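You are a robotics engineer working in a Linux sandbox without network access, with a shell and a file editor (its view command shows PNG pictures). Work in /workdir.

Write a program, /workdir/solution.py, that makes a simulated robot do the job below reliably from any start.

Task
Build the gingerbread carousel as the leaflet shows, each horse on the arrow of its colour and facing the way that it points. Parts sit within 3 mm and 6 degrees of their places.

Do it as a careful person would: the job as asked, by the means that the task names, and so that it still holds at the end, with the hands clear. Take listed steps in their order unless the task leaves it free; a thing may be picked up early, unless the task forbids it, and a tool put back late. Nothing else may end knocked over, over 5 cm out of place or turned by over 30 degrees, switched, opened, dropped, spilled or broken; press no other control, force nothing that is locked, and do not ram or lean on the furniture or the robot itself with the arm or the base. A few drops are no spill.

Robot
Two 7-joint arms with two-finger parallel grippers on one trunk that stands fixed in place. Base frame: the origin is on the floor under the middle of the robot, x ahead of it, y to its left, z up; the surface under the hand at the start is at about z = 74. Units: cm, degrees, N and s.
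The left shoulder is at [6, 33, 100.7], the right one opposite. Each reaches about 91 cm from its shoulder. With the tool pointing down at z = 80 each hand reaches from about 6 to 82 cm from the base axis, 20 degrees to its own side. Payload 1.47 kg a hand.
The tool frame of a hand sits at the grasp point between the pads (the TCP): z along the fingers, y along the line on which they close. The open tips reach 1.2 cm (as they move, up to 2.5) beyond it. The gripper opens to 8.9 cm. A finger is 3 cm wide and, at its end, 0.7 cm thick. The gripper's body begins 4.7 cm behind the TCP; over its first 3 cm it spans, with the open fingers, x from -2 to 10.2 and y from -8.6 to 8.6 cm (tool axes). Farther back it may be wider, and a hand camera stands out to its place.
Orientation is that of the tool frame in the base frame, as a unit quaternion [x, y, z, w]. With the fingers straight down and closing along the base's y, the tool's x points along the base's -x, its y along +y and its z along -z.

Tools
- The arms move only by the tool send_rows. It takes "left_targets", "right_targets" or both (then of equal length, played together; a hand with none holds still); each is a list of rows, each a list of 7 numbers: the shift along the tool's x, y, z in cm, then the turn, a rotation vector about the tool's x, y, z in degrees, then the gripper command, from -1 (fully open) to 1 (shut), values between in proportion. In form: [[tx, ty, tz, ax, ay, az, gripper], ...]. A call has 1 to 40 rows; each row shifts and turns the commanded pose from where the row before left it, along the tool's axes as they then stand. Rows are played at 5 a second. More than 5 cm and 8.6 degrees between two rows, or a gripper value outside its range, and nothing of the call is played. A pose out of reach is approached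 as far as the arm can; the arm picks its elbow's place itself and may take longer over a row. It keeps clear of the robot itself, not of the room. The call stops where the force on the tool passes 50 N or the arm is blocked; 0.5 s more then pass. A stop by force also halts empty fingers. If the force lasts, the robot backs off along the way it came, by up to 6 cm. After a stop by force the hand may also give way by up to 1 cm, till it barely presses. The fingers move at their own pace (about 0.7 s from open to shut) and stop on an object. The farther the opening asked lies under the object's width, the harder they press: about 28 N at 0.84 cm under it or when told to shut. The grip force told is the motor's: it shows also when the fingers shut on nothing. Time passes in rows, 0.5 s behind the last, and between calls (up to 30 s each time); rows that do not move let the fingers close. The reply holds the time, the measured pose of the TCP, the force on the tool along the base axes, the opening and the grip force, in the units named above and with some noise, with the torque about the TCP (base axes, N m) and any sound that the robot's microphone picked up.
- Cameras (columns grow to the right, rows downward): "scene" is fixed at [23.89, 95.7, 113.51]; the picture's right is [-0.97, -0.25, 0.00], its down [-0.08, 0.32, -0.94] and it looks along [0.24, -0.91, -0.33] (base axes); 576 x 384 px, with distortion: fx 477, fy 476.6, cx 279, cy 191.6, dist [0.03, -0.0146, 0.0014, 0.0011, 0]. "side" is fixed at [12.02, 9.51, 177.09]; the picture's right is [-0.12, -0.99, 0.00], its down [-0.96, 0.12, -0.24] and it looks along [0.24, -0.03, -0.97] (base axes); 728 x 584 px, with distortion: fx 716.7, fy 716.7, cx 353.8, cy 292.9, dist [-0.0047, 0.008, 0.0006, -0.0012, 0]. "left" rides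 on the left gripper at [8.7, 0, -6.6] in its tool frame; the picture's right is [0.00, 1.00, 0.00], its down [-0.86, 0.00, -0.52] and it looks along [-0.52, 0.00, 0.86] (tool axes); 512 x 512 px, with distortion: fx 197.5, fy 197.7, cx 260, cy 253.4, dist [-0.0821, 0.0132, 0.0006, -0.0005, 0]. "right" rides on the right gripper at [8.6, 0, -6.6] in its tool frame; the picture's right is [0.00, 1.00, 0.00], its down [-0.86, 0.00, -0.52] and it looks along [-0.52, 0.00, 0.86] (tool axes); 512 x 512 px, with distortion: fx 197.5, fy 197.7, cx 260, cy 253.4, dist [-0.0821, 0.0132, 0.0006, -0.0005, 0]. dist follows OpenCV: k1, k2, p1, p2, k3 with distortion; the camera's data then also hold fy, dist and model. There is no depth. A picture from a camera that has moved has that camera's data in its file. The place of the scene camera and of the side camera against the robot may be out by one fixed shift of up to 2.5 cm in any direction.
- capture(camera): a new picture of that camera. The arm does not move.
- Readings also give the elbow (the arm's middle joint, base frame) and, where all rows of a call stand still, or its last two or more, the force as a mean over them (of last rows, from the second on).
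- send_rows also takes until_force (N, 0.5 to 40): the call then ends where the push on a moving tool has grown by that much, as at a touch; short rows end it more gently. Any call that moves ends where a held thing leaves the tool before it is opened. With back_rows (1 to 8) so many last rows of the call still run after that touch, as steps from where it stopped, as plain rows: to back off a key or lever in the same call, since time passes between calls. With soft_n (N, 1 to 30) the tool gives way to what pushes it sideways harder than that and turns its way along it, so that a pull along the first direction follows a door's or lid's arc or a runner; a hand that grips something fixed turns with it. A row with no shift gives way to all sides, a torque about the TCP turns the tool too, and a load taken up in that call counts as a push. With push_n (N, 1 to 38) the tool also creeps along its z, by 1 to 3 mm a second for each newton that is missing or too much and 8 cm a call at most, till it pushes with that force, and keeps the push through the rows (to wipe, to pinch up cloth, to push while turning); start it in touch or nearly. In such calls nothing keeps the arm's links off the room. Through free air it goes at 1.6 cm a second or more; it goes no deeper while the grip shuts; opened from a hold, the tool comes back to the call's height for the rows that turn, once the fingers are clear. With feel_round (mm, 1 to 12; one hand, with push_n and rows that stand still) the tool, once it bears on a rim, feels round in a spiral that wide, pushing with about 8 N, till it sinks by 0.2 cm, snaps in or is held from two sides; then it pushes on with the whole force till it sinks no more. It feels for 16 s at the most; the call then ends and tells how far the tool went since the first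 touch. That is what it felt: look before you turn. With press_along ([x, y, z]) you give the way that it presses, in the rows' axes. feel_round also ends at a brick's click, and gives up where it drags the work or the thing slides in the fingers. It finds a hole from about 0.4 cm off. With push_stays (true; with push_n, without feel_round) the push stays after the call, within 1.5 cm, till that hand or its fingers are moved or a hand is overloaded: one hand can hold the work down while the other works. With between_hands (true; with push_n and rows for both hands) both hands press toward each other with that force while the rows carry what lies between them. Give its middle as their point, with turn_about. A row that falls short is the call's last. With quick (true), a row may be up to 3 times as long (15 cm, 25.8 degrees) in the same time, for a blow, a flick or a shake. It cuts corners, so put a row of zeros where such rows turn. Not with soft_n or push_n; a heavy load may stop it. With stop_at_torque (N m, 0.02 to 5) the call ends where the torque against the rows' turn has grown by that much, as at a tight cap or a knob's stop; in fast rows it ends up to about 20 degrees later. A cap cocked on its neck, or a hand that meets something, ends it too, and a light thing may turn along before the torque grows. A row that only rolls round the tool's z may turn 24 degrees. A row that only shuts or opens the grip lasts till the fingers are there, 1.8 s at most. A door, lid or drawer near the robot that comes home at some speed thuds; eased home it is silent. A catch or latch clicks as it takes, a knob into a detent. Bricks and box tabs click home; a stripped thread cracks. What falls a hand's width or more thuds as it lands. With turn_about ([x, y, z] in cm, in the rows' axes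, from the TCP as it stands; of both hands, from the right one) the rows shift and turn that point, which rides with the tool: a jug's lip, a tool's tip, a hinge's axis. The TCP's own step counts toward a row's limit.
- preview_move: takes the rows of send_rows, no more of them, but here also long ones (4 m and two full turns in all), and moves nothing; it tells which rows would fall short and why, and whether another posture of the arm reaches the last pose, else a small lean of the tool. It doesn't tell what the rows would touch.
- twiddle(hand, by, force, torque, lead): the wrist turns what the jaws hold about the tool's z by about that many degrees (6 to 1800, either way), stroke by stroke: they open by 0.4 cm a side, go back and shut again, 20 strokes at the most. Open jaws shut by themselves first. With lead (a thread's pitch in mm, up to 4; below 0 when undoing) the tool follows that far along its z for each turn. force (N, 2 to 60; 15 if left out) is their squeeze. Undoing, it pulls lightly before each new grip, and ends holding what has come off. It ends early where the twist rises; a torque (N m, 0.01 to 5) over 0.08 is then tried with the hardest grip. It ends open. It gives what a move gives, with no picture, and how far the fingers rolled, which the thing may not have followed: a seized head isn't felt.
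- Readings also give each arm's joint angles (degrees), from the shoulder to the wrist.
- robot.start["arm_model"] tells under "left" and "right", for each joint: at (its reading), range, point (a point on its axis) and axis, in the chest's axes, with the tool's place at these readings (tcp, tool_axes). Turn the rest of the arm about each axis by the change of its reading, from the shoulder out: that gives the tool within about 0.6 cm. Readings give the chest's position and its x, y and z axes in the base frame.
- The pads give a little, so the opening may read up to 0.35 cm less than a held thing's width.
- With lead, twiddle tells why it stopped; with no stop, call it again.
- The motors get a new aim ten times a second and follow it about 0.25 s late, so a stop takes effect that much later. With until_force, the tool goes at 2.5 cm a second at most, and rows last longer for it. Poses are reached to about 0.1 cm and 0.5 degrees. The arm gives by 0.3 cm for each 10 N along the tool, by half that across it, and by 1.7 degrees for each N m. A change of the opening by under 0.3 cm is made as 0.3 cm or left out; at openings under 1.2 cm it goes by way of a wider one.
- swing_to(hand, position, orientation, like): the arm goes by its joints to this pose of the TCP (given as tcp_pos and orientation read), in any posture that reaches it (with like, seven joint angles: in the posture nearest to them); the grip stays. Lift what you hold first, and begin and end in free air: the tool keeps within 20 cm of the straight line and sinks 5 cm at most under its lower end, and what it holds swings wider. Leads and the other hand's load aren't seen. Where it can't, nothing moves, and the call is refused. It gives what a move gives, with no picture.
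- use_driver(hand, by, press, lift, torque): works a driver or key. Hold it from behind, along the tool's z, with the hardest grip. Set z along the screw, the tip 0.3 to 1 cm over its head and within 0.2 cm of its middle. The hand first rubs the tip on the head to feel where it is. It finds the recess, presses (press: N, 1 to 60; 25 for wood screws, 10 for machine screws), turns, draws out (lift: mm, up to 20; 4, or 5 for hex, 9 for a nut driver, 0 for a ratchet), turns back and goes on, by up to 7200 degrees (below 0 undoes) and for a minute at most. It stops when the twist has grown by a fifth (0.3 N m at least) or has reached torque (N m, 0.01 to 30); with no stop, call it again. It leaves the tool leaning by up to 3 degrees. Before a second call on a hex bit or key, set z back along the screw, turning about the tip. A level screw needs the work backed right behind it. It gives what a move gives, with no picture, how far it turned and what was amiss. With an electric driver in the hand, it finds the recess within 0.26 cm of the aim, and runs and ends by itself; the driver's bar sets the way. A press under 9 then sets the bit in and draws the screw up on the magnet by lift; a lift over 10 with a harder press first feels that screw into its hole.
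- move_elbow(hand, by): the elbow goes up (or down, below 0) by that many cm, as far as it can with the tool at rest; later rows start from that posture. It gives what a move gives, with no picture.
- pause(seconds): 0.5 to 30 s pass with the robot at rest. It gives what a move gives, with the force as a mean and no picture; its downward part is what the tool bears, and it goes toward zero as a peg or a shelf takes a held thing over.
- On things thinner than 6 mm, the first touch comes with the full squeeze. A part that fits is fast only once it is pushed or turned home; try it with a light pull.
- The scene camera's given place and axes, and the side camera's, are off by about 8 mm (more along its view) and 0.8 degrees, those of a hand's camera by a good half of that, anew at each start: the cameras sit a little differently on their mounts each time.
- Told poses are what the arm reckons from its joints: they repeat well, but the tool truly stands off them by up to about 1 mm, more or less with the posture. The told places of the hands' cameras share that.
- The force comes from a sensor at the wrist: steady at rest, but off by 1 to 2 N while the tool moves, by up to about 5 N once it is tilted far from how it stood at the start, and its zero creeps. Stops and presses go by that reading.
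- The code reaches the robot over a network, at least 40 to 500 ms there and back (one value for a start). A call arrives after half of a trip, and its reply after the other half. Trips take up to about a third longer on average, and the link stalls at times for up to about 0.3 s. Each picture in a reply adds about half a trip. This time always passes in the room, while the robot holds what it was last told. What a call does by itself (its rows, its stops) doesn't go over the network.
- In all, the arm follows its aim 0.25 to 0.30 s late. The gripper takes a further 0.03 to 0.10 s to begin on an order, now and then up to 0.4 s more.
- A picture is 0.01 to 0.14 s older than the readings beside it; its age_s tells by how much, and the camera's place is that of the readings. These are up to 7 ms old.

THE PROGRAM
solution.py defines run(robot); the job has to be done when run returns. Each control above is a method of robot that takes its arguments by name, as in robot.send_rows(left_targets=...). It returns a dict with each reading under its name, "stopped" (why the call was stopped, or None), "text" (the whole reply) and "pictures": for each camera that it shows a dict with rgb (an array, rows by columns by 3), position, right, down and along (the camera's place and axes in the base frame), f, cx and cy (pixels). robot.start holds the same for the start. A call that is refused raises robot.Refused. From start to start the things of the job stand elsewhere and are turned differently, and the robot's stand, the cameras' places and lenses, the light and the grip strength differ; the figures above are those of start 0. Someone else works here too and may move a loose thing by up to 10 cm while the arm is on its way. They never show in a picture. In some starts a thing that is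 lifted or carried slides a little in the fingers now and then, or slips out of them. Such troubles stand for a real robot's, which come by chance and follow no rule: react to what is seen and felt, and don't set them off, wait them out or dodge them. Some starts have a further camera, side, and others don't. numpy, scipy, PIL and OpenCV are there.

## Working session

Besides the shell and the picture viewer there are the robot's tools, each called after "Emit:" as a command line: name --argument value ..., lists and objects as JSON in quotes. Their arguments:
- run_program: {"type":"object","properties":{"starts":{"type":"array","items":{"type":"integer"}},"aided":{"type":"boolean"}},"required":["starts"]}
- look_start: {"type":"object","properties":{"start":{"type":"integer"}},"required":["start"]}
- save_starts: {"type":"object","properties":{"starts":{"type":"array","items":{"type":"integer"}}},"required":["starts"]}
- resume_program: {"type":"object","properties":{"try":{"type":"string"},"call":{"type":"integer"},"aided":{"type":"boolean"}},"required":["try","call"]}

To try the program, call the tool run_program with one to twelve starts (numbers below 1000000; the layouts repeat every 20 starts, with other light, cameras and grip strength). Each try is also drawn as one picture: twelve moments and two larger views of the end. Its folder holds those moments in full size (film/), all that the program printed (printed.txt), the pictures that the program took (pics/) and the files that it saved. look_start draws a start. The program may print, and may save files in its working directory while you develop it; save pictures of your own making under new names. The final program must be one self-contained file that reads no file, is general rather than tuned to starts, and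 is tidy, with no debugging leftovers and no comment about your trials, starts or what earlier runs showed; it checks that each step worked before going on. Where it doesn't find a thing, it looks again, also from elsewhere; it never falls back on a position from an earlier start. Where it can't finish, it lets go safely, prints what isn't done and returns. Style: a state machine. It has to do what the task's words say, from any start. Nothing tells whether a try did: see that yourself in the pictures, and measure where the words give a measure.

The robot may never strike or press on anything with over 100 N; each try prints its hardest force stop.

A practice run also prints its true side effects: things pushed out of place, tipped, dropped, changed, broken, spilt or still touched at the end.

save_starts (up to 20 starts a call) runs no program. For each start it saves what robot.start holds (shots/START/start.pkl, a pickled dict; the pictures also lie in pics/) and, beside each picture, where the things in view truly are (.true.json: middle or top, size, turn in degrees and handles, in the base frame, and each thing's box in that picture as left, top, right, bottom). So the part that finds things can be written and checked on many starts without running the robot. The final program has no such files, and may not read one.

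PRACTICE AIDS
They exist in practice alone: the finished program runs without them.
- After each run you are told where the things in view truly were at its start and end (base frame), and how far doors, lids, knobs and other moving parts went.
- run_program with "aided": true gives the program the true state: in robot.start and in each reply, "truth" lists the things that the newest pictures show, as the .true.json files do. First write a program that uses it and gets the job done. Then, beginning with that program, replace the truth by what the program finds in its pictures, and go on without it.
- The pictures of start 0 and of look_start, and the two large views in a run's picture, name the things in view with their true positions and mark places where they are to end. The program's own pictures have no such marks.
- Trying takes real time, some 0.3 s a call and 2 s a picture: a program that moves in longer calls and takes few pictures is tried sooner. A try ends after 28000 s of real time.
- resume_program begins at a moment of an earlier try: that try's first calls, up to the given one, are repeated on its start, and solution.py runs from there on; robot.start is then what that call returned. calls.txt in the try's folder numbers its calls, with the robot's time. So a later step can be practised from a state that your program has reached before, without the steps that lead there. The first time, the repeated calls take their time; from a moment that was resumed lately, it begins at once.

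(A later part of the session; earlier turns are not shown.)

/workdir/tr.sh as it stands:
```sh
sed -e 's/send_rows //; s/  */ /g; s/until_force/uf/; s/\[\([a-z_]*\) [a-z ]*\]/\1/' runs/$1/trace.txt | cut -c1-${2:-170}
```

```bash
cd /workdir && cat src/e_job.py
```

```text
# ----------------------------------------------------------------------------------- the job

BASE_HEIGHT = 78.4      # first guess at the base's top; the calibration measures it
BOARD = -3.0            # the board's top, from the base's top


class Kind:
    """What is known of one kind of part. Heights count from its origin, which is at its bottom."""

    def __init__(self, name, model, marks, waits, racked, hold, jaws, sinks, floor, symmetry=0, plain=None, fine=None):
        self.name, self.model, self.marks = name, model, marks
        self.plain, self.fine = plain or model, fine or model   # for the search, and for close views
        self.waits = waits              # height of its origin at the start, from the base's top
        self.racked = racked            # how deep it stands in its rack
        self.hold = hold                # height of the TCP in the grip
        self.clear, self.width = jaws[:2]   # the opening on the way down, and on the part
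        self.under, self.squeeze = jaws[2:]     # how much less is asked for the grip, and the least force
        self.sinks = sinks              # how far it goes down from the first touch of its seat
        self.floor = floor              # height of what lies under the fingertips when it is seated
        self.symmetry = symmetry        # the turn that leaves it the same; 0 if it is round
        self.points = np.vstack([piece.points for piece in model])
        self.height = self.points[:, 2].max()
        self.radius = np.hypot(*self.points[:, :2].T).max()
        self.flat = symmetry >= 180

    def slack(self, level, height, tilt=0, yaw=3):
        return level, level, height, tilt, tilt, yaw


def horse_kind(colour):
    return Kind(colour + ' horse', horse_model(colour), [(colour, 4.3, 0, 0.8), (colour, 4.7, 0.8, 0.3)],
                -2.4, 1.2, 5.6, (2.0, 0.9, 0.085, 2), 1.6, 1.7, 360)


KINDS = {
    'column': Kind('column', COLUMN, [('wafer', z, 0.8, 0.9) for z in (1, 3, 5, 7)] + [('tan', 9.6, 0.8, 0.9), ('wafer', 0, 3, -0.3)],
                   BOARD, 0, 8.8, (5.0, 3.6, 0.085, 2), 1.6, 1.7, plain=PLAIN_COLUMN),
    'stick': Kind('stick', STICK, [('striped', z, radius, share) for z in range(3, 12) for radius, share in ((0, 0.9), (1.6, -1))],
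                  -1.6, 1.6, 10.0, (2.2, 1.0, 0.215, 3), 1.6, 1.7, plain=PLAIN_STICK, fine=STRIPED_STICK),
    'roof': Kind('roof', ROOF, [('brown', 0.8, 4.5, 0.8), ('brown', 0.8, 7, 0.8), ('white', 0, 11.5, 0.8)],
                 BOARD, 0, 3.4, (5.4, 4.02, 0.38, 4.5), 2.0, 0.85, 72, PLAIN_ROOF),
    'gumdrop': Kind('gumdrop', GUMDROP, [('green', 0.8, 0.4, 0.9), ('green', 1.6, 0, 0.9)],
                    BOARD, 0, 2.85, (3.5, 2.24, 0.085, 1.6), 1.2, 0.15),
    'cone': Kind('cone', CONE, [('tan', 1, 1.6, 0.9), ('tan', 3, 0.8, 0.9), ('tan', 5, 0, 0.9)],
                 BOARD, 0, 2.75, (6.5, 5.2, 0.085, 2), 1.6, 0.15),
    'star': Kind('star', STAR, [('yellow', 3.6, 0, 0.9), ('yellow', 3.9, 0.5, 0.6)],
                 -1.6, 1.7, 5.5, (2.0, 0.8, 0.085, 2), 1.6, 1.6, 180),
}
BASE_MARKS = [(colour, 0, 6.4, 0.05) for colour in ARROW_COLOURS] + [('brown', 0, 3.4, 0.8)]


class Part:
    """One part. seat is its place in the base's frame; pose is where it was seen to wait (None: unknown)."""

    def __init__(self, kind, seat):
        self.kind, self.seat, self.pose, self.placed, self.tries = kind, seat, None, False, 0


def rack_shape(kind, T):
    """The top of the rack round a part that waits at T, as a list of (model, pose) pairs."""
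    return [([Solid(None, disc(2.2, -0.5, kind.racked, sides=8))], T)] if kind.racked else []


def hand_clearance(tool, opening, points):
    """The least gap between points and the room that the hand sweeps as it comes down to this pose."""
    tip, half = finger_reach(opening), opening / 2
    blocks = [(-1.55, 1.55, half + 0.75, tip), (-1, 1, half + 1.5, tip - 0.8), (-1.4, 1.4, half + 3.3, tip - 4.2),
              (-1.4, 1.4, 5.8 + 0.32 * opening, tip - 5.3), (-3, 3.5, 5.9, -4.7), (-6, 6, 6, -7.3), (3, 10.6, 2.6, -5.8)]
    x, y, z = apply(inverse(tool), points).T
    return min(np.max([back - x, x - front, abs(y) - side, z - low], axis=0).min(initial=9) for back, front, side, low in blocks)


class Job:
    """The state machine: each state is a method that returns the next one."""

    def __init__(self, robot):
        self.robot, readings = robot, dict(robot.start)
        self.arms = [Arm(robot, 'right', readings), Arm(robot, 'left', readings)]
        self.arm = self.part = self.grasp = self.base = None
        self.parts, self.parked = [], set()

    def run(self):
        state = self.find_base
        while state:
            try:
                state = state()
            except (Mishap, self.robot.Refused) as reason:
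                print('Stopped:', reason)
                state = self.give_up if state != self.give_up else None

    # ---- what is where

    def known(self, but=None, base=None):
        """Every part of known place but one, with its pose."""
        base = self.base if base is None else base
        return [(part, base @ part.seat if part.placed else part.pose) for part in self.parts
                if part is not but and (part.placed or part.pose is not None)]

    def shapes(self, but=None, base=None):
        """What may hide a part, as (model, pose) pairs."""
        racks = [shape for part, T in self.known() if not part.placed for shape in rack_shape(part.kind, T)]
        return [(part.kind.model, T) for part, T in self.known(but, base)] + racks

    def obstacles(self, but=None):
        return np.vstack([apply(self.base, disc(10.8, BOARD, -2.5) + disc(9.5, -1, 0))]
                         + [apply(T, part.kind.points) for part, T in self.known(but)])

    def nearest(self, name):
        """The part of this name whose seat is nearest to that of the present part."""
        return min((part for part in self.parts if part.kind.name == name), key=lambda part: apart(part.seat, self.part.seat))

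    def free_height(self):
        """The TCP's height from which an empty hand may swing anywhere."""
        return max(self.obstacles()[:, 2].max(), self.base[2, 3] + 10) + 7.5

    def park(self, arm):
        if arm not in self.parked:
            self.rise(arm)
            y = arm.sign * max(28 if arm.side == 'right' else 45, arm.sign * self.base[1, 3] + 42)
            arm.swing(pointing_down((35, y, self.base[2, 3] + 30), 0))
            self.parked.add(arm)

    def use(self, arm):
        """Gives the room over the table to one arm."""
        self.park(self.arms[1 - self.arms.index(arm)])
        self.parked.discard(arm)
        self.arm = arm

    def rise(self, arm):
        if arm.aim[2, 3] < self.free_height() - 0.5:
            arm.move((arm.within_reach(raised(arm.aim, self.free_height() - arm.aim[2, 3])), 3))

    def travel(self, goal):
        """Takes the empty hand to goal's place and turn, at a height clear of everything."""
        self.rise(self.arm)
        return self.arm.swing(self.arm.within_reach(raised(goal, max(0, self.free_height() - goal[2, 3]))))

    def recognise(self, views, kind, place):
        """The best pose of a standing part of this kind near a place, and how sure it is (1 at most)."""
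        best, rack = (None, -1), rack_shape(kind, pose(place))
        for yaw in np.arange(0, kind.symmetry or 1, 15 if kind.flat else 6):
            found = best_pose(views, kind.plain, upright(place, yaw), level_changes(0.9, 0.3), rack, margin=2)
            best = max(best, found, key=lambda entry: entry[1])
        if best[1] < 0.3:
            return best[0], 0
        fit = Fit(views, kind.model, best[0], kind.slack(0.3, 0.02), rack)
        return fit.pose, best[1] * fit.support

    def refine(self, view, part):
        """Measures a standing part near where it was seen. None if it isn't there."""
        kind, others = part.kind, self.shapes(but=part)
        T, _ = best_pose([view], kind.plain, part.pose, level_changes(0.6, 0.15, span(6, 3) if kind.symmetry else [0]), others)
        fit = Fit([view], kind.model, T, kind.slack(0.3, 0.02), others)
        return fit.pose if fit.support > 0.4 else None

    def spot(self, views):
        """Gives every part of unknown place the best place at which the views show one of its kind."""
        wanted = [part for part in self.parts if part.pose is None and not part.placed]
        for kind in sorted(dict.fromkeys(part.kind for part in wanted), key=lambda kind: -kind.radius):
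            found = []
            for place in likely_places(views, kind.marks, self.base[2, 3] + kind.waits, max(2.2, kind.radius)):
                near = sorted((view for view in views if view.shows(view.project(place), 25)),
                              key=lambda view: np.linalg.norm(view.eye - place))[:3]
                if near and self.is_vacant(pose(place)):
                    found.append(self.recognise(near, kind, place))
            found = [T for T, sureness in sorted(found, key=lambda entry: -entry[1]) if sureness > 0.2]
            found = [T for k, T in enumerate(found) if self.is_vacant(T) and all(apart(T, U) > 1.5 for U in found[:k])]
            parts = [part for part in wanted if part.kind is kind]
            for part, T in zip(parts, sorted(found[:len(parts)], key=lambda T: apart(T, self.base))):
                part.pose = T

    def is_vacant(self, T):
        taken = [(self.base, 10.5)] + [(U, 10 if part.kind.name == 'roof' else 1.6) for part, U in self.known()]
        return all(apart(T, U) > radius for U, radius in taken)

    def carousel_in(self, view):
        """The base's pose as this view shows it, by the roof once that is on. None if it isn't there."""
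        roof = self.nearest('roof')
        model, seat = (ROOF, roof.seat) if roof.placed else (self.base_model, np.eye(4))
        others = self.shapes(but=roof if roof.placed else None)
        T, _ = best_pose([view], model, self.base @ seat, level_changes(0.45, 0.15), others)
        fit = Fit([view], model, T, (0.3, 0.3, 0.15, 0.3, 0.3, 0.7), others)
        return fit.pose @ inverse(seat) if fit.support > 0.5 else None

    def seat_in(self, view):
        """Where the present part's origin is to end, as this view shows it. None if the carousel isn't there."""
        base = self.carousel_in(view)
        if base is None:
            return None
        self.base = upright((*base[:2, 3], self.base[2, 3]), yaw_of(base))
        seat = base @ self.part.seat
        if self.part.kind.name in ('gumdrop', 'star'):
            host = self.nearest('stick' if self.part.kind.name == 'gumdrop' else 'cone')
            T = Fit([view], host.kind.model, base @ host.seat, host.kind.slack(0.15, 0.02), self.shapes(host, base)).pose
            seat = shifted(seat, (T - base @ host.seat)[:3, 3])
        return seat

    # ---- getting ready

    def find_base(self):
        views = [View(picture) for picture in self.robot.start['pictures'].values()]
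        for place in likely_places(views, BASE_MARKS, BASE_HEIGHT, 8)[:3]:
            misfit, base, colours = min((arrow_ring(view, place) for view in views), key=lambda entry: entry[0])
            if misfit < 0.8:
                self.base = base
                self.base_model = base_model(colours)
                self.list_parts(colours)
                return self.calibrate_cameras
        raise Mishap('the base was not found')

    def list_parts(self, colours):
        """The parts in the leaflet's order."""
        seats = [(horse_kind(colour), raised(slot, -1.6)) for colour, slot in zip(colours, SLOTS)]
        seats += [(KINDS['column'], pose((0, 0, -1.6)))] + [(KINDS['stick'], raised(HOLES[k], -1.6)) for k in (1, 2, 0, 3, 4)]
        seats += [(KINDS['roof'], pose((0, 0, 8.0)))] + [(KINDS['gumdrop'], raised(hole, 8.85)) for hole in HOLES]
        seats += [(KINDS['cone'], pose((0, 0, 8.85))), (KINDS['star'], upright((0, 0, 12.99), 90))]
        self.parts = [Part(kind, seat) for kind, seat in seats]

    def calibrate_cameras(self):
        """Each hand camera sees the base from several sides and heights, which shows how it sits on its mount."""
        overview = []
        for arm in self.arms:
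            self.use(arm)
            inward = unit((arm.shoulder[:3, 3] - self.base[:3, 3]) * [1, 1, 0])
            stations, fits = [], []
            for yaw, pitch, roll, back, height in ((120, 0, 0, 6, 26.6), (50, 0, 25, 6, 26.6), (0, -12, 0, 12, 29.6),
                                                   (-50, 0, -25, 6, 26.6), (-160, 25, 0, 0, 26.6)):
                tool = pointing_down((0, 0, 0), arm.heading(self.base) + arm.sign * yaw, pitch, -arm.sign * roll)
                sight = apply(tool, (-0.25, 0, 0.97))
                stations.append(shifted(tool, self.base[:3, 3] + sight * height / sight[2] - apply(tool, CAMERA) + back * inward))
            stations += [pointing_down(self.base[:3, 3] + (0, 0, 8), arm.heading(self.base) + arm.sign * yaw) @ pose((-2, 0, 0)) for yaw in (-110, 50)]
            for station in stations:
                self.travel(station)
                if arm.aim[2, 3] > station[2, 3] + 0.1:
                    arm.move((station, 2.5))
                view = arm.look()
                T, _ = best_pose([view], self.base_model, self.base, level_changes(3, 0.25, span(3, 3)), margin=2)
                fit = Fit([view], self.base_model, T, (1, 1, 1, 2, 2, 2), reaches=(4, 3, 2, 1.5))
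                if fit.support > 0.6:
                    fits.append((view, fit))
            mount, base, misfit = calibrate(fits, self.base)
            if arm is self.arms[0]:
                self.base = base
            arm.adopt([view for view, _ in fits], mount, self.base[:3, 3] - base[:3, 3])
            overview += self.overview(0)
        self.spot(overview)
        return self.choose

    def overview(self, turn_of_hand):
        """Two pictures of the working arm's side of the table."""
        views = []
        for ahead, aside in ((-13, 18), (-1, 30)):
            self.travel(pointing_down(self.base[:3, 3] + (ahead, self.arm.sign * aside, 24), turn_of_hand))
            views.append(self.arm.look())
        return views

    # ---- one part

    def choose(self):
        """Takes the next part, the arm for it, and the hand's turn at both ends."""
        self.part = part = next((part for part in self.parts if not part.placed), None)
        if part is None:
            return self.finish
        if part.pose is None:
            return self.search
        part.tries += 1
        if part.tries > 6:
            raise Mishap(f'the {part.kind.name} could not be taken to its seat')
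        kind, seat, points = part.kind, self.base @ part.seat, self.obstacles(but=part)

        def cost(arm, T, yaw):
            tool = pointing_down(T[:3, 3] + (0, 0, kind.hold), yaw)
            twist, reach = abs(wrap(yaw - arm.heading(T))), apart(T, arm.shoulder)
            return (20 * max(0, 1.0 - hand_clearance(tool, kind.clear, points)) + twist / 300 + max(0, twist - 150) / 4
                    + max(0, reach - 58) / 3 + max(0, 26 - reach) / 3 + reach / 100)

        plans = []
        for arm in self.arms:
            picks = yaw_of(part.pose) + np.arange(0, 360, 180 if kind.flat else 72 if kind.symmetry else 15)
            pick_costs = [cost(arm, part.pose, yaw) for yaw in picks]
            if kind.symmetry:
                plans += [(price + cost(arm, seat, yaw + turned), arm, yaw, yaw + turned) for price, yaw in zip(pick_costs, picks)
                          for turned in yaw_of(seat) - yaw_of(part.pose) + np.arange(0, 360, kind.symmetry)]
            else:
                plans += [(min(pick_costs) + cost(arm, seat, yaw), arm, picks[np.argmin(pick_costs)], yaw) for yaw in picks]
        _, arm, self.pick_yaw, self.place_yaw = min(plans, key=lambda plan: plan[0] + 0.3 * (plan[1] is not self.arm))
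        self.use(arm)
        return self.approach

    def search(self):
        """Looks for the part from several places."""
        for turn_of_hand in (0, 90, -90):
            for arm in sorted(self.arms, key=lambda arm: arm is not self.arm):
                self.use(arm)
                self.spot(self.overview(turn_of_hand))
                if self.part.pose is not None:
                    return self.choose
        raise Mishap(f'the {self.part.kind.name} was not found')

    def approach(self):
        """Measures the part with the camera straight above it, and again with the fingers just over it."""
        arm, part, kind = self.arm, self.part, self.part.kind
        self.travel(pointing_down(part.pose[:3, 3], self.pick_yaw) @ pose(CAMERA * [-0.8, 0, 0]))
        arm.asked, views, others = kind.clear, [arm.look()], self.shapes(but=part)
        seen = self.refine(views[0], part)
        if seen is None:
            part.pose = None
            self.spot(views)
            return self.choose
        self.pick_yaw += wrap(yaw_of(seen) - yaw_of(part.pose))
        over, part.pose = pointing_down(seen[:3, 3] + (0, 0, kind.height + 3.6), self.pick_yaw), seen
        arm.move((raised(over, max(0, self.free_height() - 4 - over[2, 3])), 2.5), (over, 2))
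        views.append(arm.look())
        if Fit(views[1:], kind.model, seen, kind.slack(0.15, 0.02), others).support < 0.4:
            return self.choose
        if kind.fine is not kind.model:
            trials = [best_pose(views[1:], kind.fine, seen @ turn('z', yaw), level_changes(0, 1), others) for yaw in range(0, 180, 12)]
            seen = max(trials, key=lambda trial: trial[1])[0]
        part.pose = Fit(views, kind.fine, seen, kind.slack(0.2, 0.06, yaw=8), others).pose
        return self.take

    def take(self):
        arm, part, kind = self.arm, self.part, self.part.kind
        goal = pointing_down(part.pose[:3, 3] + (0, 0, kind.hold), self.pick_yaw)
        if not (arm.lower(goal, 0.5, 4) and arm.pinch(kind.width, kind.under, kind.squeeze)):
            arm.grip(kind.clear)
            return self.choose
        self.grasp = inverse(arm.tool) @ part.pose
        self.grasp[1, 3] = 0
        part.pose = None
        return self.carry

    def holds(self):
        return self.arm.squeeze > 0.7 and abs(self.arm.opening - self.part.kind.width) < 0.3

    def over_seat(self, height):
        """The tool's pose that holds the part at this height over the mouth of its seat."""
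        tool = pointing_down((0, 0, 0), self.place_yaw)
        return shifted(tool, (self.base @ self.part.seat)[:3, 3] + (0, 0, self.part.kind.sinks + height) - (tool @ self.grasp)[:3, 3])

    def carry(self):
        """Lifts the part and takes it to where the camera sees its seat, just clear of what stands on the way."""
        arm, kind = self.arm, self.part.kind
        start, goal = arm.aim, self.over_seat(2.5)
        if kind.name == 'roof':
            goal = raised(goal @ pose((-12, 0, 0)), 3)
        points, way = self.obstacles(), goal[:2, 3] - start[:2, 3]
        along = np.clip((points[:, :2] - start[:2, 3]) @ way / (way @ way), 0, 1)
        aside = np.linalg.norm(points[:, :2] - start[:2, 3] - along[:, None] * way, axis=1)
        height = max(points[aside < kind.radius + 3.5, 2].max(initial=0) + kind.hold + 1.5, points[aside < 13, 2].max(initial=0) - 1,
                     goal[2, 3], start[2, 3] + kind.racked + 2)
        first, last = (raised(T, height - T[2, 3]) for T in (start, goal))
        arm.move((raised(start, kind.racked + 0.4), 0.5), (first, 2), *arm.level_way(first, last, 2))
        if self.holds():
            arm.lower(goal, 0.5, 3)
        self.misses = 0
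        return self.line_up if self.holds() else self.lost

    def measure_grasp(self, view, others=()):
        """Measures how the part sits in the fingers: it may have slid along them or pivoted between the pads."""
        kind = self.part.kind
        squeezed = view.tool @ np.diag([1, min(1, self.arm.opening / kind.width), 1, 1])
        pivot, guess = view.tool @ pose((0, 0, 1.2)), squeezed @ self.grasp
        moved, _ = best_pose([view], kind.fine, guess, lattice([0], [0], np.arange(-0.8, 1.3, 0.1), [0], span(14, 1), [0]), others, pivot)
        kept = Fit([view], kind.fine, guess, (0.05, 0.05, 0.04, 0.4, 0.5, 1.5), others, pivot)
        moved = Fit([view], kind.fine, moved, (0.07, 0.05, 0.3, 0.4, 2, 1.5), others, pivot)
        fit = moved if moved.support > kept.support + 0.05 else kept
        grasp = inverse(squeezed) @ fit.pose
        self.grasp = pose(grasp[:3, 3], Rotation.from_matrix(grasp[:3, :3]))
        view.others.append((kind.model, fit.pose))
        return fit.support

    def line_up(self):
        """Measures the held part and its seat in one picture."""
        arm = self.arm
        view = arm.look()
        self.measure_grasp(view)
        self.seat = self.seat_in(view)
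        if self.seat is None:
            raise Mishap('the carousel was not found')
        if apart(self.entry(), arm.aim) > 1:
            arm.move((raised(self.entry(), arm.aim[2, 3] - self.entry()[2, 3]), 1.5))
        return self.enter

    def entry(self):
        """The tool's pose that holds the part upright at the mouth of its seat."""
        kind, yaw = self.part.kind, yaw_of(self.arm.tool @ self.grasp)
        if kind.symmetry:
            yaw += (yaw_of(self.seat) - yaw + kind.symmetry / 2) % kind.symmetry - kind.symmetry / 2
        return upright(self.seat[:3, 3] + (0, 0, kind.sinks), yaw) @ inverse(self.grasp)

    def miss(self):
        """Where the held part's origin is, from the middle of its seat's mouth."""
        return (self.arm.tool @ self.grasp)[:3, 3] - self.seat[:3, 3] - (0, 0, self.part.kind.sinks)

    def enter(self):
        """Lowers the part a little way into its seat, and looks whether the rim has held it back."""
        arm, kind = self.arm, self.part.kind
        radius, angle = 0.14 * np.ceil(self.misses / 4), np.pi / 2 * self.misses + np.pi / 4 * (self.misses > 4)
        target = np.array([radius * np.cos(angle), radius * np.sin(angle), 0.3])
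        start = shifted(self.entry(), target)
        arm.move((raised(arm.aim, max(0, start[2, 3] + 0.7 - arm.aim[2, 3])), 0.6), (raised(start, 0.7), 0.6), (raised(start, 0.2), 0.25))
        for _ in range(4):
            arm.move((shifted(arm.aim, (target - self.miss()) * [0.8, 0.8, 1]), 0.12))
            if np.linalg.norm((target - self.miss())[:2]) < 0.06:
                break
        arm.lower(raised(arm.aim, -0.6 - self.miss()[2]), 0.12, 2.5)
        if not self.holds():
            return self.lost
        self.measure_grasp(arm.look(), [(self.base_model[:1], self.base)] + self.shapes())
        if self.miss()[2] < -0.35 and tilt_of(arm.tool @ self.grasp) < 2.5:
            return self.sink
        self.misses += 1
        if self.misses > 8:
            raise Mishap(f'the {kind.name} would not go into its seat')
        return self.enter

    def sink(self):
        arm, kind = self.arm, self.part.kind
        room = arm.tool[2, 3] - finger_reach(kind.width) - self.seat[2, 3] - kind.floor - 0.12
        arm.lower(raised(arm.aim, -min(self.miss()[2] + kind.sinks + 0.03, room)), 0.15, 3)
        return self.release

    def release(self):
        arm, part = self.arm, self.part
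        if not part.kind.symmetry:
            part.seat = upright(part.seat[:3, 3], yaw_of(arm.tool @ self.grasp) - yaw_of(self.base))
        arm.grip(part.kind.clear)
        arm.move((raised(arm.aim, part.kind.height - part.kind.hold + 4), 1.2))
        part.placed, self.grasp = True, None
        return self.check

    def check(self):
        part, kind = self.part, self.part.kind
        view = self.arm.look()
        base = self.carousel_in(view)
        if base is None:
            raise Mishap('the carousel was not found')
        others = [(self.base_model[:1], base)] + self.shapes(part, base)
        fit = Fit([view], kind.fine, base @ part.seat, kind.slack(0.06, 0.2, 1, 2), others)
        return self.choose

    def lost(self):
        self.arm.grip(self.part.kind.clear)
        self.grasp = None
        return self.choose

    def finish(self):
        for arm in self.arms:
            self.park(arm)

    def give_up(self):
        print('Not done:', ', '.join(part.kind.name for part in self.parts if not part.placed))


def run(robot):
    Job(robot).run()
```

```bash
cd /workdir && cat dev.py devrun.py lib.py && ls runs && sh tr.sh 021_start0 200 | tail -90
```

```text
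import pickle, time
np.set_printoptions(precision=3,suppress=True,linewidth=220)
class Logged:
    def __init__(s,r): s.r=r; s.start=r.start; s.Refused=r.Refused; s.log=[]; s.last=r.start; s.tag=''; s.n=0; s.t0=time.time(); s.lines=[]
    def __getattr__(s,name):
        def call(**kw):
            s.n+=1
            out=getattr(s.r,name)(**kw)
            if name=='capture':
                p=dict(out['pictures'][kw['camera']]); p.update(tag=s.tag,cam=kw['camera'],n=s.n,read={k:v for k,v in s.last.items() if k not in('pictures','arm_model')}); s.log.append(p)
            elif 't' in out:
                s.last=out; h=kw.get('hand') or ('left' if 'left_targets' in kw else 'right')
                extra={k:v for k,v in kw.items() if k in('until_force','push_n','soft_n','feel_round')}
                s.lines.append(f"#{s.n} t{out['t']:.1f} [{s.tag}] {name} {h} {len(kw.get(h+'_targets',[]))} {extra or ''} {out[h+'_tcp_pos']} {s.err(h,out)} F{out[h+'_force']} o{out[h+'_opening']} g{out[h+'_grip_force']} {(out['stopped'] or '')[:75]} {[l for l in out['text'].split(chr(10)) if 'heard' in l or 'felt' in l] or ''}")
            return out
        return call
    def err(s,h,out):
        j=s.__dict__.get('job')
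        if j is None: return ''
        a=j.arms[h=='left']; e=np.add(out[h+'_tcp_pos'],a.offset)-a.aim[:3,3]
        t='e(%.2f %.2f %.2f)'%tuple(e)
        if j.grasp is not None and s.tag.startswith(('enter','sink')): t+=' m(%.2f %.2f %.2f)'%tuple(j.miss()+np.subtract(out[h+'_tcp_pos'],a.readings[h+'_tcp_pos']))
        return t
    def say(s,*a): s.lines.append('   '+' '.join(map(str,a)))
    def dump(s):
        pickle.dump(s.log,open('log.pkl','wb')); open('trace.txt','w').write('\n'.join(s.lines)+'\n')
import traceback, base64, zlib
def snapshot(job):
    d={k:v for k,v in job.__dict__.items() if k not in('robot','arms','arm','parked','parts','part','base_model')}
    arms=[{k:v for k,v in a.__dict__.items() if k not in('robot','readings')} for a in job.arms]
    parts=[{k:v for k,v in p.__dict__.items() if k!='kind'} for p in job.parts]
    return dict(d=d,arms=arms,parts=parts,arm=job.arms.index(job.arm),parked=[job.arms.index(a) for a in job.parked],part=job.parts.index(job.part) if job.part else None,
                colours=[p.kind.name.split()[0] for p in job.parts[:5]],readings={k:v for k,v in job.arms[0].readings.items() if k not in('pictures',)})
def restore(r,S):
    r.start={**S['readings'],**r.start}
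    job=Job(r); job.__dict__.update({k:v for k,v in S['d'].items() if not hasattr(Job,k)}); job.base_model=base_model(S['colours']); job.list_parts(S['colours'])
    for a,x in zip(job.arms,S['arms']): a.__dict__.update(x)
    for p,x in zip(job.parts,S['parts']): p.__dict__.update({k:v for k,v in x.items() if k!='seat' or x['placed']})
    job.arm=job.arms[S['arm']]; job.parked={job.arms[i] for i in S['parked']}; job.part=None if S['part'] is None else job.parts[S['part']]
    return job
def run(robot):
    r=Logged(robot)
    if 'STATE' in globals():
        S=pickle.loads(zlib.decompress(base64.b64decode(STATE))); job=restore(r,S); state=getattr(job,S['state']); r.n=S['n']
    else: job=Job(r); state=job.find_base
    r.job=job
    if 'hook' in globals(): hook(job,r)
    init=Fit.__init__
    names={id(m):n for n,k in KINDS.items() for m in(k.model,k.fine)}
    def fit(s,views,model,guess,slack,*a,**k):
        init(s,views,model,guess,slack,*a,**k); name=names.get(id(model),'base' if len(model)==22 else 'horse')
        if s.support>.35 or not r.tag.startswith(('calib','search')):
            rel=s.pose if job.base is None else inverse(job.base)@s.pose
            r.say('fit',name,f'sup {s.support:.2f} n {s.count}',s.change,'rel',rel[:3,3],f'yaw {yaw_of(rel):.1f} tilt {tilt_of(rel):.1f}')
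        if r.log: r.log[-1].setdefault('fits',[]).append(dict(name=name,pose=s.pose,guess=guess,sup=s.support,uv=s.contours[-1].view.project(apply(s.pose,s.contours[-1].points)),w=s.contours[-1].weight,e=s.contours[-1].errors(s.pose)))
    Fit.__init__=fit
    states={}
    try:
        while state:
            name=state.__name__; r.tag=name+(' '+job.part.kind.name if job.part else ''); t=time.process_time(); n0=len(r.log); S=None
            if job.arm is not None: S=snapshot(job); S.update(state=name,n=r.n); S=pickle.loads(pickle.dumps(S)); states[r.n,name]=S
            try: nxt=state()
            except (Mishap,r.Refused) as e:
                print('Stopped:',e); r.say('MISHAP',e); nxt=job.give_up if name!='give_up' else None
            extra=''
            if name in('enter','sink') and job.grasp is not None: extra=f'miss {job.miss()}'
            if name in('take','line_up','enter') and job.grasp is not None: extra+=f' grasp {unstep(job.grasp@turn("x",180))[:3]} tilt {tilt_of(job.grasp):.1f}'
            if name=='choose' and job.part is not None and hasattr(job,'pick_yaw'): extra=f'{job.part.kind.name} {job.arm.side} {job.pick_yaw:.0f} {job.place_yaw:.0f}'
            if name in('calibrate_cameras','search'): extra=str([(p.kind.name,None if p.pose is None else ((inverse(job.base)@p.pose)[:2,3].round(1).tolist(),round(yaw_of(p.pose)))) for p in job.parts if not p.placed])+str([(unstep(a.mount),a.offset,a.eye_offset) for a in job.arms])+str(job.base[:3,3])
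            r.lines.append(f'== {r.tag} -> {nxt and nxt.__name__} n {r.n} cpu {time.process_time()-t:.1f} {extra}')
            for p in r.log[n0:]: p['ctx']=dict(mounts={a.side:(a.mount,a.eye_offset,a.cast,a.offset) for a in job.arms},base=job.base,grasp=job.grasp,before=S)
            state=nxt
            if 'STOP' in globals() and STOP(job,r,state): break
    except BaseException:
        r.lines.append(traceback.format_exc()); raise
    finally:
        r.dump(); pickle.dump(states,open('states.pkl','wb')); print('real',round(time.time()-r.t0),'s')
import glob,pickle,sys,time
for _f in sorted(glob.glob('/workdir/src/*.py')): exec(compile(open(_f).read(),_f,'exec'))
from util import save,up,grid,load,truth
np.set_printoptions(precision=3,suppress=True,linewidth=200)
def log(r):
    L=pickle.load(open(f'/workdir/runs/{r}/log.pkl','rb'))
    for a,b in zip(L,L[1:]): b.setdefault('ctx',a.get('ctx'))
    return L
def show(fit,k=4,i=0,pad=14,size=None):
    c=fit.contours[i]; uv=c.view.project(apply(fit.pose,c.points))
    if not len(uv): return np.zeros((10,10,3),np.uint8)
    lo=np.maximum(uv.min(0)-pad,0).astype(int); hi=(uv.max(0)+pad).astype(int)
    if size: k=size/(hi-lo).max()
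    im=up(c.view.rgb[lo[1]:hi[1],lo[0]:hi[0]].clip(0,255).astype(np.uint8),k)
    e=c.errors(fit.pose)
    for p,w,ee in zip(uv,c.weight,e):
        q=((p-lo+.5)*k-.5)
        cv2.circle(im,(int(round(q[0])),int(round(q[1]))),1,(0,255,0) if w>.2 and abs(ee)<.7 else (0,0,255) if w<=.2 else (255,0,255),-1)
    return im
def flat(view,T,w,h,res):
    u=(np.arange(int(w/res))-int(w/res)//2)*res; v=(np.arange(int(h/res))-int(h/res)//2)*res
    P=apply(T,np.stack(np.broadcast_arrays(u[None,:],-v[:,None],0*u[None,:]),-1))
    uv=view.project(P).astype(np.float32)
    return cv2.remap(view.rgb,uv[...,0],uv[...,1],cv2.INTER_CUBIC).clip(0,255).astype(np.uint8)
def view_of(p):
    c=p['cam']; m=p['ctx']['mounts'][c]; v=View(p,m[0],m[1],m[2]); rd=p['read']
    v.tool=pose(rd[c+'_tcp_pos']+m[3],Rotation.from_quat(rd[c+'_orientation'])); v.others=[(hand_model(rd[c+'_opening']),v.tool)]; v.open_rows=307; return v
def drawn(p,names=None,size=420,pad=16,whole=False):
    v=view_of(p); fs=[f for f in p.get('fits',[]) if (names is None or f['name'] in names) and len(f['uv'])]
    if fs and not whole:
        uv=np.vstack([f['uv'] for f in fs]); lo=np.maximum(uv.min(0)-pad,0).astype(int); hi=np.minimum(uv.max(0)+pad,512).astype(int)
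    else: lo,hi=np.array([0,0]),np.array([512,420])
    k=size/(hi-lo).max(); im=up((255*(v.rgb[lo[1]:hi[1],lo[0]:hi[0]]/240).clip(0,1)**.8).astype(np.uint8),k)
    for f in fs:
        for q,w,e in zip(f['uv'],f['w'],f['e']):
            q=(q-lo+.5)*k-.5; cv2.circle(im,(int(round(q[0])),int(round(q[1]))),1,(0,255,0) if w>.2 and abs(e)<.9 else (0,0,255) if w<=.2 else (255,0,255),-1)
    cv2.putText(im,f"{p['n']} {p['tag'][:14]}",(2,12),0,.45,(255,255,0)); return im
def byn(L): return {p['n']:p for p in L}
002_start0
003_start0
004_start0
005_start0
005_start1
006_start2
007_start3
007_start4
007_start5
008_start0
008_start1
008_start19
008_start3
009_start7
010_start0
011_start0
012_start0
013_start0
014_start5
015_start0
016_start0
017_start0
018_start0
019_start0
020_start0
021_start0
#396 t791.6 take left 1 [31.48, 7.9, 78.28] e(0.04 -0.03 0.07) F[0.3, -0.8, 0.0] o2.23 g0.1 
#397 t793.2 take left 2 [31.48, 7.9, 78.28] e(0.04 -0.03 0.07) F[0.4, -0.8, 0.1] o2.16 g0.2 
#398 t794.9 take left 2 [31.48, 7.9, 78.28] e(0.04 -0.03 0.07) F[0.4, -0.7, 0.0] o2.16 g0.1 
#399 t796.5 take left 2 [31.48, 7.9, 78.28] e(0.04 -0.03 0.07) F[0.3, -0.8, 0.1] o2.16 g0.0 
#400 t798.2 take left 2 [31.47, 7.9, 78.28] e(0.03 -0.03 0.07) F[0.3, -0.8, 0.0] o2.16 g0.0 
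#401 t799.8 take left 2 [31.48, 7.9, 78.28] e(0.04 -0.03 0.07) F[0.3, -0.9, 0.2] o2.16 g0.2 
#402 t801.4 take left 2 [31.47, 7.9, 78.28] e(0.03 -0.03 0.07) F[0.4, -0.8, 0.0] o2.16 g0.0 
#403 t803.2 take left 2 [31.48, 7.9, 78.28] e(0.04 -0.03 0.07) F[0.4, -0.9, -0.1] o2.16 g0.1 
#404 t804.9 take left 2 [31.47, 7.9, 78.28] e(0.03 -0.03 0.07) F[0.4, -0.8, 0.1] o2.16 g0.0 
#405 t806.5 take left 2 [31.47, 7.9, 78.28] e(0.03 -0.03 0.07) F[0.4, -0.8, 0.0] o2.16 g0.1 
#406 t808.3 take left 2 [31.48, 7.9, 78.28] e(0.04 -0.03 0.07) F[0.3, -0.8, 0.1] o2.16 g0.0 
#407 t809.9 take left 2 [31.47, 7.9, 78.28] e(0.03 -0.03 0.07) F[0.4, -0.9, 0.2] o2.16 g0.0 
#408 t811.6 take left 2 [31.47, 7.9, 78.28] e(0.03 -0.03 0.07) F[0.5, -0.8, 0.1] o2.16 g0.0 
#409 t812.8 take left 1 [31.47, 7.9, 78.28] e(0.03 -0.03 0.07) F[0.3, -0.8, 0.1] o3.44 g0.2 
== take gumdrop -> choose n 409 cpu 0.0 
== choose gumdrop -> approach n 409 cpu 0.1 gumdrop left 282 342
#410 t815.3 approach left 8 [31.49, 7.98, 96.92] e(0.05 0.05 0.04) F[0.4, -0.7, -0.1] o3.44 g0.0 
#411 t816.6 approach swing_to left 0 [29.91, 14.75, 96.89] e(-1.53 6.82 0.01) F[0.3, -0.5, 0.0] o3.44 g0.0 
 fit gumdrop sup 1.00 n 34 [ 0.066 -0.009 -0. 0. 0. 0.041 -0.025] rel [-16.706 -4.771 -2.974] yaw -3.6 tilt 0.0
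#413 t820.3 approach left 11 [31.49, 7.91, 81.2] e(-0.02 -0.01 0.05) F[0.1, -0.7, -0.1] o3.44 g0.1 
 fit gumdrop sup 1.00 n 73 [-0.033 -0.005 -0.001 0. 0. -0.153 -0.025] rel [-16.74 -4.774 -2.975] yaw -3.7 tilt 0.0
 fit gumdrop sup 1.00 n 107 [-0.026 -0.005 0.002 0. 0. -0.048 -0.026] rel [-16.733 -4.775 -2.972] yaw -3.6 tilt 0.0
== approach gumdrop -> take n 414 cpu 1.0 
#415 t823.6 take left 7 {'uf': 4} [31.48, 7.91, 78.25] e(-0.00 -0.01 0.04) F[0.1, -0.8, 0.2] o3.44 g0.0 
#416 t824.8 take left 1 [31.48, 7.91, 78.26] e(-0.00 -0.01 0.05) F[0.3, -0.6, 0.2] o2.23 g0.0 
#417 t826.2 take left 2 [31.48, 7.9, 78.26] e(-0.00 -0.02 0.05) F[0.3, -0.6, 0.2] o2.21 g0.1 
#418 t827.9 take left 2 [31.48, 7.91, 78.26] e(-0.00 -0.01 0.05) F[0.3, -0.6, 0.1] o2.21 g0.2 
#419 t829.5 take left 2 [31.48, 7.9, 78.26] e(-0.00 -0.02 0.05) F[0.3, -0.6, 0.1] o2.21 g0.0 
#420 t831.3 take left 2 [31.48, 7.91, 78.26] e(-0.00 -0.01 0.05) F[0.3, -0.7, 0.0] o2.21 g0.0 
#421 t832.7 take left 2 [31.48, 7.9, 78.26] e(-0.00 -0.02 0.05) F[0.2, -0.7, 0.2] o2.21 g0.0 
#422 t834.4 take left 2 [31.48, 7.91, 78.26] e(-0.00 -0.01 0.05) F[0.3, -0.8, 0.1] o2.21 g0.0 
#423 t836.0 take left 2 [31.48, 7.91, 78.26] e(-0.00 -0.01 0.05) F[0.3, -0.8, 0.1] o2.21 g0.1 
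#424 t837.6 take left 2 [31.48, 7.91, 78.26] e(-0.00 -0.01 0.05) F[0.2, -0.7, 0.1] o2.21 g0.1 
#425 t839.2 take left 2 [31.48, 7.9, 78.26] e(-0.00 -0.02 0.05) F[0.3, -0.7, 0.1] o2.21 g0.1 
#426 t840.9 take left 2 [31.48, 7.9, 78.26] e(-0.00 -0.02 0.05) F[0.3, -0.7, 0.2] o2.21 g0.1 
#427 t842.5 take left 2 [31.48, 7.9, 78.26] e(-0.00 -0.02 0.05) F[0.3, -0.7, 0.1] o2.21 g0.1 
#428 t844.1 take left 2 [31.48, 7.91, 78.26] e(-0.00 -0.01 0.05) F[0.1, -0.6, 0.1] o2.21 g0.2 
#429 t845.3 take left 1 [31.48, 7.9, 78.26] e(-0.00 -0.02 0.05) F[0.2, -0.7, 0.2] o3.48 g0.0 
== take gumdrop -> choose n 429 cpu 0.0 
== choose gumdrop -> approach n 429 cpu 0.1 gumdrop left 282 342
#430 t847.8 approach left 8 [31.51, 7.97, 96.91] e(0.03 0.05 0.03) F[0.5, -0.5, 0.1] o3.48 g0.0 
#431 t849.1 approach swing_to left 0 [30.04, 14.74, 96.91] e(-1.44 6.82 0.03) F[-0.1, -0.6, 0.5] o3.48 g0.1 
 fit gumdrop sup 1.00 n 34 [ 0.038 0.008 -0. 0. 0. -0.029 -0.025] rel [-16.695 -4.77 -2.973] yaw -3.6 tilt 0.0
#433 t852.8 approach left 11 [31.47, 7.89, 81.21] e(-0.05 -0.03 0.06) F[0.3, -0.7, 0.2] o3.48 g0.1 
 fit gumdrop sup 1.00 n 73 [-0.037 -0. -0.001 0. 0. -0.028 -0.029] rel [-16.732 -4.767 -2.974] yaw -3.7 tilt 0.0
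 fit gumdrop sup 1.00 n 107 [-0.031 -0.005 0.007 0. 0. -0.132 -0.03 ] rel [-16.726 -4.772 -2.966] yaw -3.8 tilt 0.0
== approach gumdrop -> take n 434 cpu 0.9 
#435 t856.0 take left 7 {'uf': 4} [31.47, 7.95, 78.24] e(-0.02 0.03 0.02) F[-0.1, -0.5, 0.2] o3.48 g0.0 
#436 t857.2 take left 1 [31.47, 7.95, 78.25] e(-0.02 0.03 0.03) F[-0.1, -0.6, 0.3] o2.28 g0.0 
#437 t858.9 take left 2 [31.47, 7.95, 78.25] e(-0.02 0.03 0.03) F[-0.2, -0.6, 0.3] o2.21 g0.1 
#438 t860.5 take left 2 [31.47, 7.95, 78.25] e(-0.02 0.03 0.03) F[-0.1, -0.6, 0.2] o2.21 g0.2 
#439 t861.9 take left 2 [31.47, 7.95, 78.25] e(-0.02 0.03 0.03) F[-0.1, -0.6, 0.2] o2.21 g0.1 
#440 t863.8 take left 2 [31.47, 7.95, 78.25] e(-0.02 0.03 0.03) F[-0.2, -0.5, 0.2] o2.21 g0.1 
#441 t865.4 take left 2 [31.47, 7.95, 78.25] e(-0.02 0.03 0.03) F[-0.1, -0.5, 0.3] o2.21 g0.1 
#442 t867.0 take left 2 [31.47, 7.95, 78.25] e(-0.02 0.03 0.03) F[-0.2, -0.6, 0.3] o2.21 g0.1 
#443 t868.7 take left 2 [31.47, 7.95, 78.25] e(-0.02 0.03 0.03) F[-0.1, -0.6, 0.2] o2.21 g0.0 
#444 t870.3 take left 2 [31.47, 7.95, 78.25] e(-0.02 0.03 0.03) F[-0.1, -0.6, 0.2] o2.21 g0.0 
#445 t871.9 take left 2 [31.47, 7.95, 78.25] e(-0.02 0.03 0.03) F[-0.1, -0.3, 0.3] o2.21 g0.0 
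#446 t873.6 take left 2 [31.47, 7.95, 78.25] e(-0.02 0.03 0.03) F[-0.1, -0.5, 0.3] o2.21 g0.0 
#447 t875.2 take left 2 [31.47, 7.95, 78.25] e(-0.02 0.03 0.03) F[-0.1, -0.5, 0.3] o2.21 g0.1 
#448 t876.6 take left 2 [31.47, 7.95, 78.25] e(-0.02 0.03 0.03) F[-0.1, -0.5, 0.2] o2.16 g0.5 
#449 t877.9 take left 1 [31.47, 7.95, 78.25] e(-0.02 0.03 0.03) F[-0.1, -0.4, 0.3] o3.44 g0.1 
== take gumdrop -> choose n 449 cpu 0.0 
== choose gumdrop -> approach n 449 cpu 0.0 gumdrop left 282 342
#450 t880.3 approach left 8 [31.37, 7.95, 96.91] e(-0.12 0.03 0.03) F[0.3, -0.9, -0.1] o3.44 g0.1 
#451 t881.6 approach swing_to left 0 [30.05, 14.79, 96.91] e(-1.44 6.87 0.03) F[0.5, -0.9, 0.3] o3.44 g0.1 
 fit gumdrop sup 1.00 n 34 [ 0.002 0.013 -0. 0. 0. -0.011 -0.026] rel [-16.723 -4.759 -2.966] yaw -3.8 tilt 0.0
#453 t885.2 approach left 11 [31.45, 7.9, 81.2] e(-0.04 -0.03 0.04) F[0.2, -0.8, 0.3] o3.44 g0.0 
 fit gumdrop sup 0.97 n 73 [ 0.008 -0.001 -0.001 0. 0. -0.35 -0.026] rel [-16.715 -4.761 -2.967] yaw -4.1 tilt 0.0
 fit gumdrop sup 0.97 n 107 [ 0.005 0.002 -0.007 0. 0. -0.401 -0.026] rel [-16.718 -4.758 -2.974] yaw -4.2 tilt 0.0
== approach gumdrop -> take n 454 cpu 0.5 
#455 t888.2 take left 7 {'uf': 4} [31.46, 7.89, 78.27] e(-0.04 -0.05 0.06) F[0.2, -0.7, 0.3] o3.44 g0.0 
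#456 t889.5 take left 1 [31.46, 7.92, 78.26] e(-0.04 -0.02 0.05) F[0.2, -0.5, 0.3] o2.23 g0.1 
#457 t891.1 take left 2 [31.46, 7.91, 78.26] e(-0.04 -0.03 0.05) F[0.2, -0.6, 0.2] o2.16 g0.1 
#458 t892.7 take left 2 [31.46, 7.92, 78.26] e(-0.04 -0.02 0.05) F[0.2, -0.7, 0.2] o2.16 g0.1 
#459 t894.3 take left 2 [31.46, 7.92, 78.26] e(-0.04 -0.02 0.05) F[0.2, -0.6, 0.2] o2.16 g0.0 
#460 t895.9 take left 2 [31.46, 7.92, 78.26] e(-0.04 -0.02 0.05) F[0.2, -0.6, 0.1] o2.16 g0.0 
#461 t897.5 take left 2 [31.46, 7.92, 78.26] e(-0.04 -0.02 0.05) F[0.2, -0.6, 0.3] o2.16 g0.0 
#462 t899.2 take left 2 [31.46, 7.92, 78.26] e(-0.04 -0.02 0.05) F[0.2, -0.5, 0.1] o2.16 g0.1 
#463 t900.8 take left 2 [31.46, 7.92, 78.26] e(-0.04 -0.02 0.05) F[0.1, -0.5, 0.2] o2.16 g0.0 
#464 t902.4 take left 2 [31.46, 7.92, 78.26] e(-0.04 -0.02 0.05) F[0.1, -0.6, 0.2] o2.16 g0.0 
#465 t904.0 take left 2 [31.46, 7.92, 78.26] e(-0.04 -0.02 0.05) F[0.2, -0.6, 0.2] o2.16 g0.0 
#466 t905.6 take left 2 [31.46, 7.92, 78.26] e(-0.04 -0.02 0.05) F[0.2, -0.5, 0.2] o2.16 g0.1 
#467 t907.3 take left 2 [31.46, 7.92, 78.26] e(-0.04 -0.02 0.05) F[0.2, -0.6, 0.2] o2.16 g0.1 
#468 t909.0 take left 2 [31.46, 7.92, 78.26] e(-0.04 -0.02 0.05) F[0.1, -0.6, 0.1] o2.16 g0.1 
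#469 t910.2 take left 1 [31.46, 7.92, 78.26] e(-0.04 -0.02 0.05) F[0.1, -0.5, 0.1] o3.44 g0.0 
== take gumdrop -> choose n 469 cpu 0.0 
 MISHAP the gumdrop could not be taken to its seat
== choose gumdrop -> give_up n 469 cpu 0.0 gumdrop left 282 342
== give_up gumdrop -> None n 469 cpu 0.0 
```

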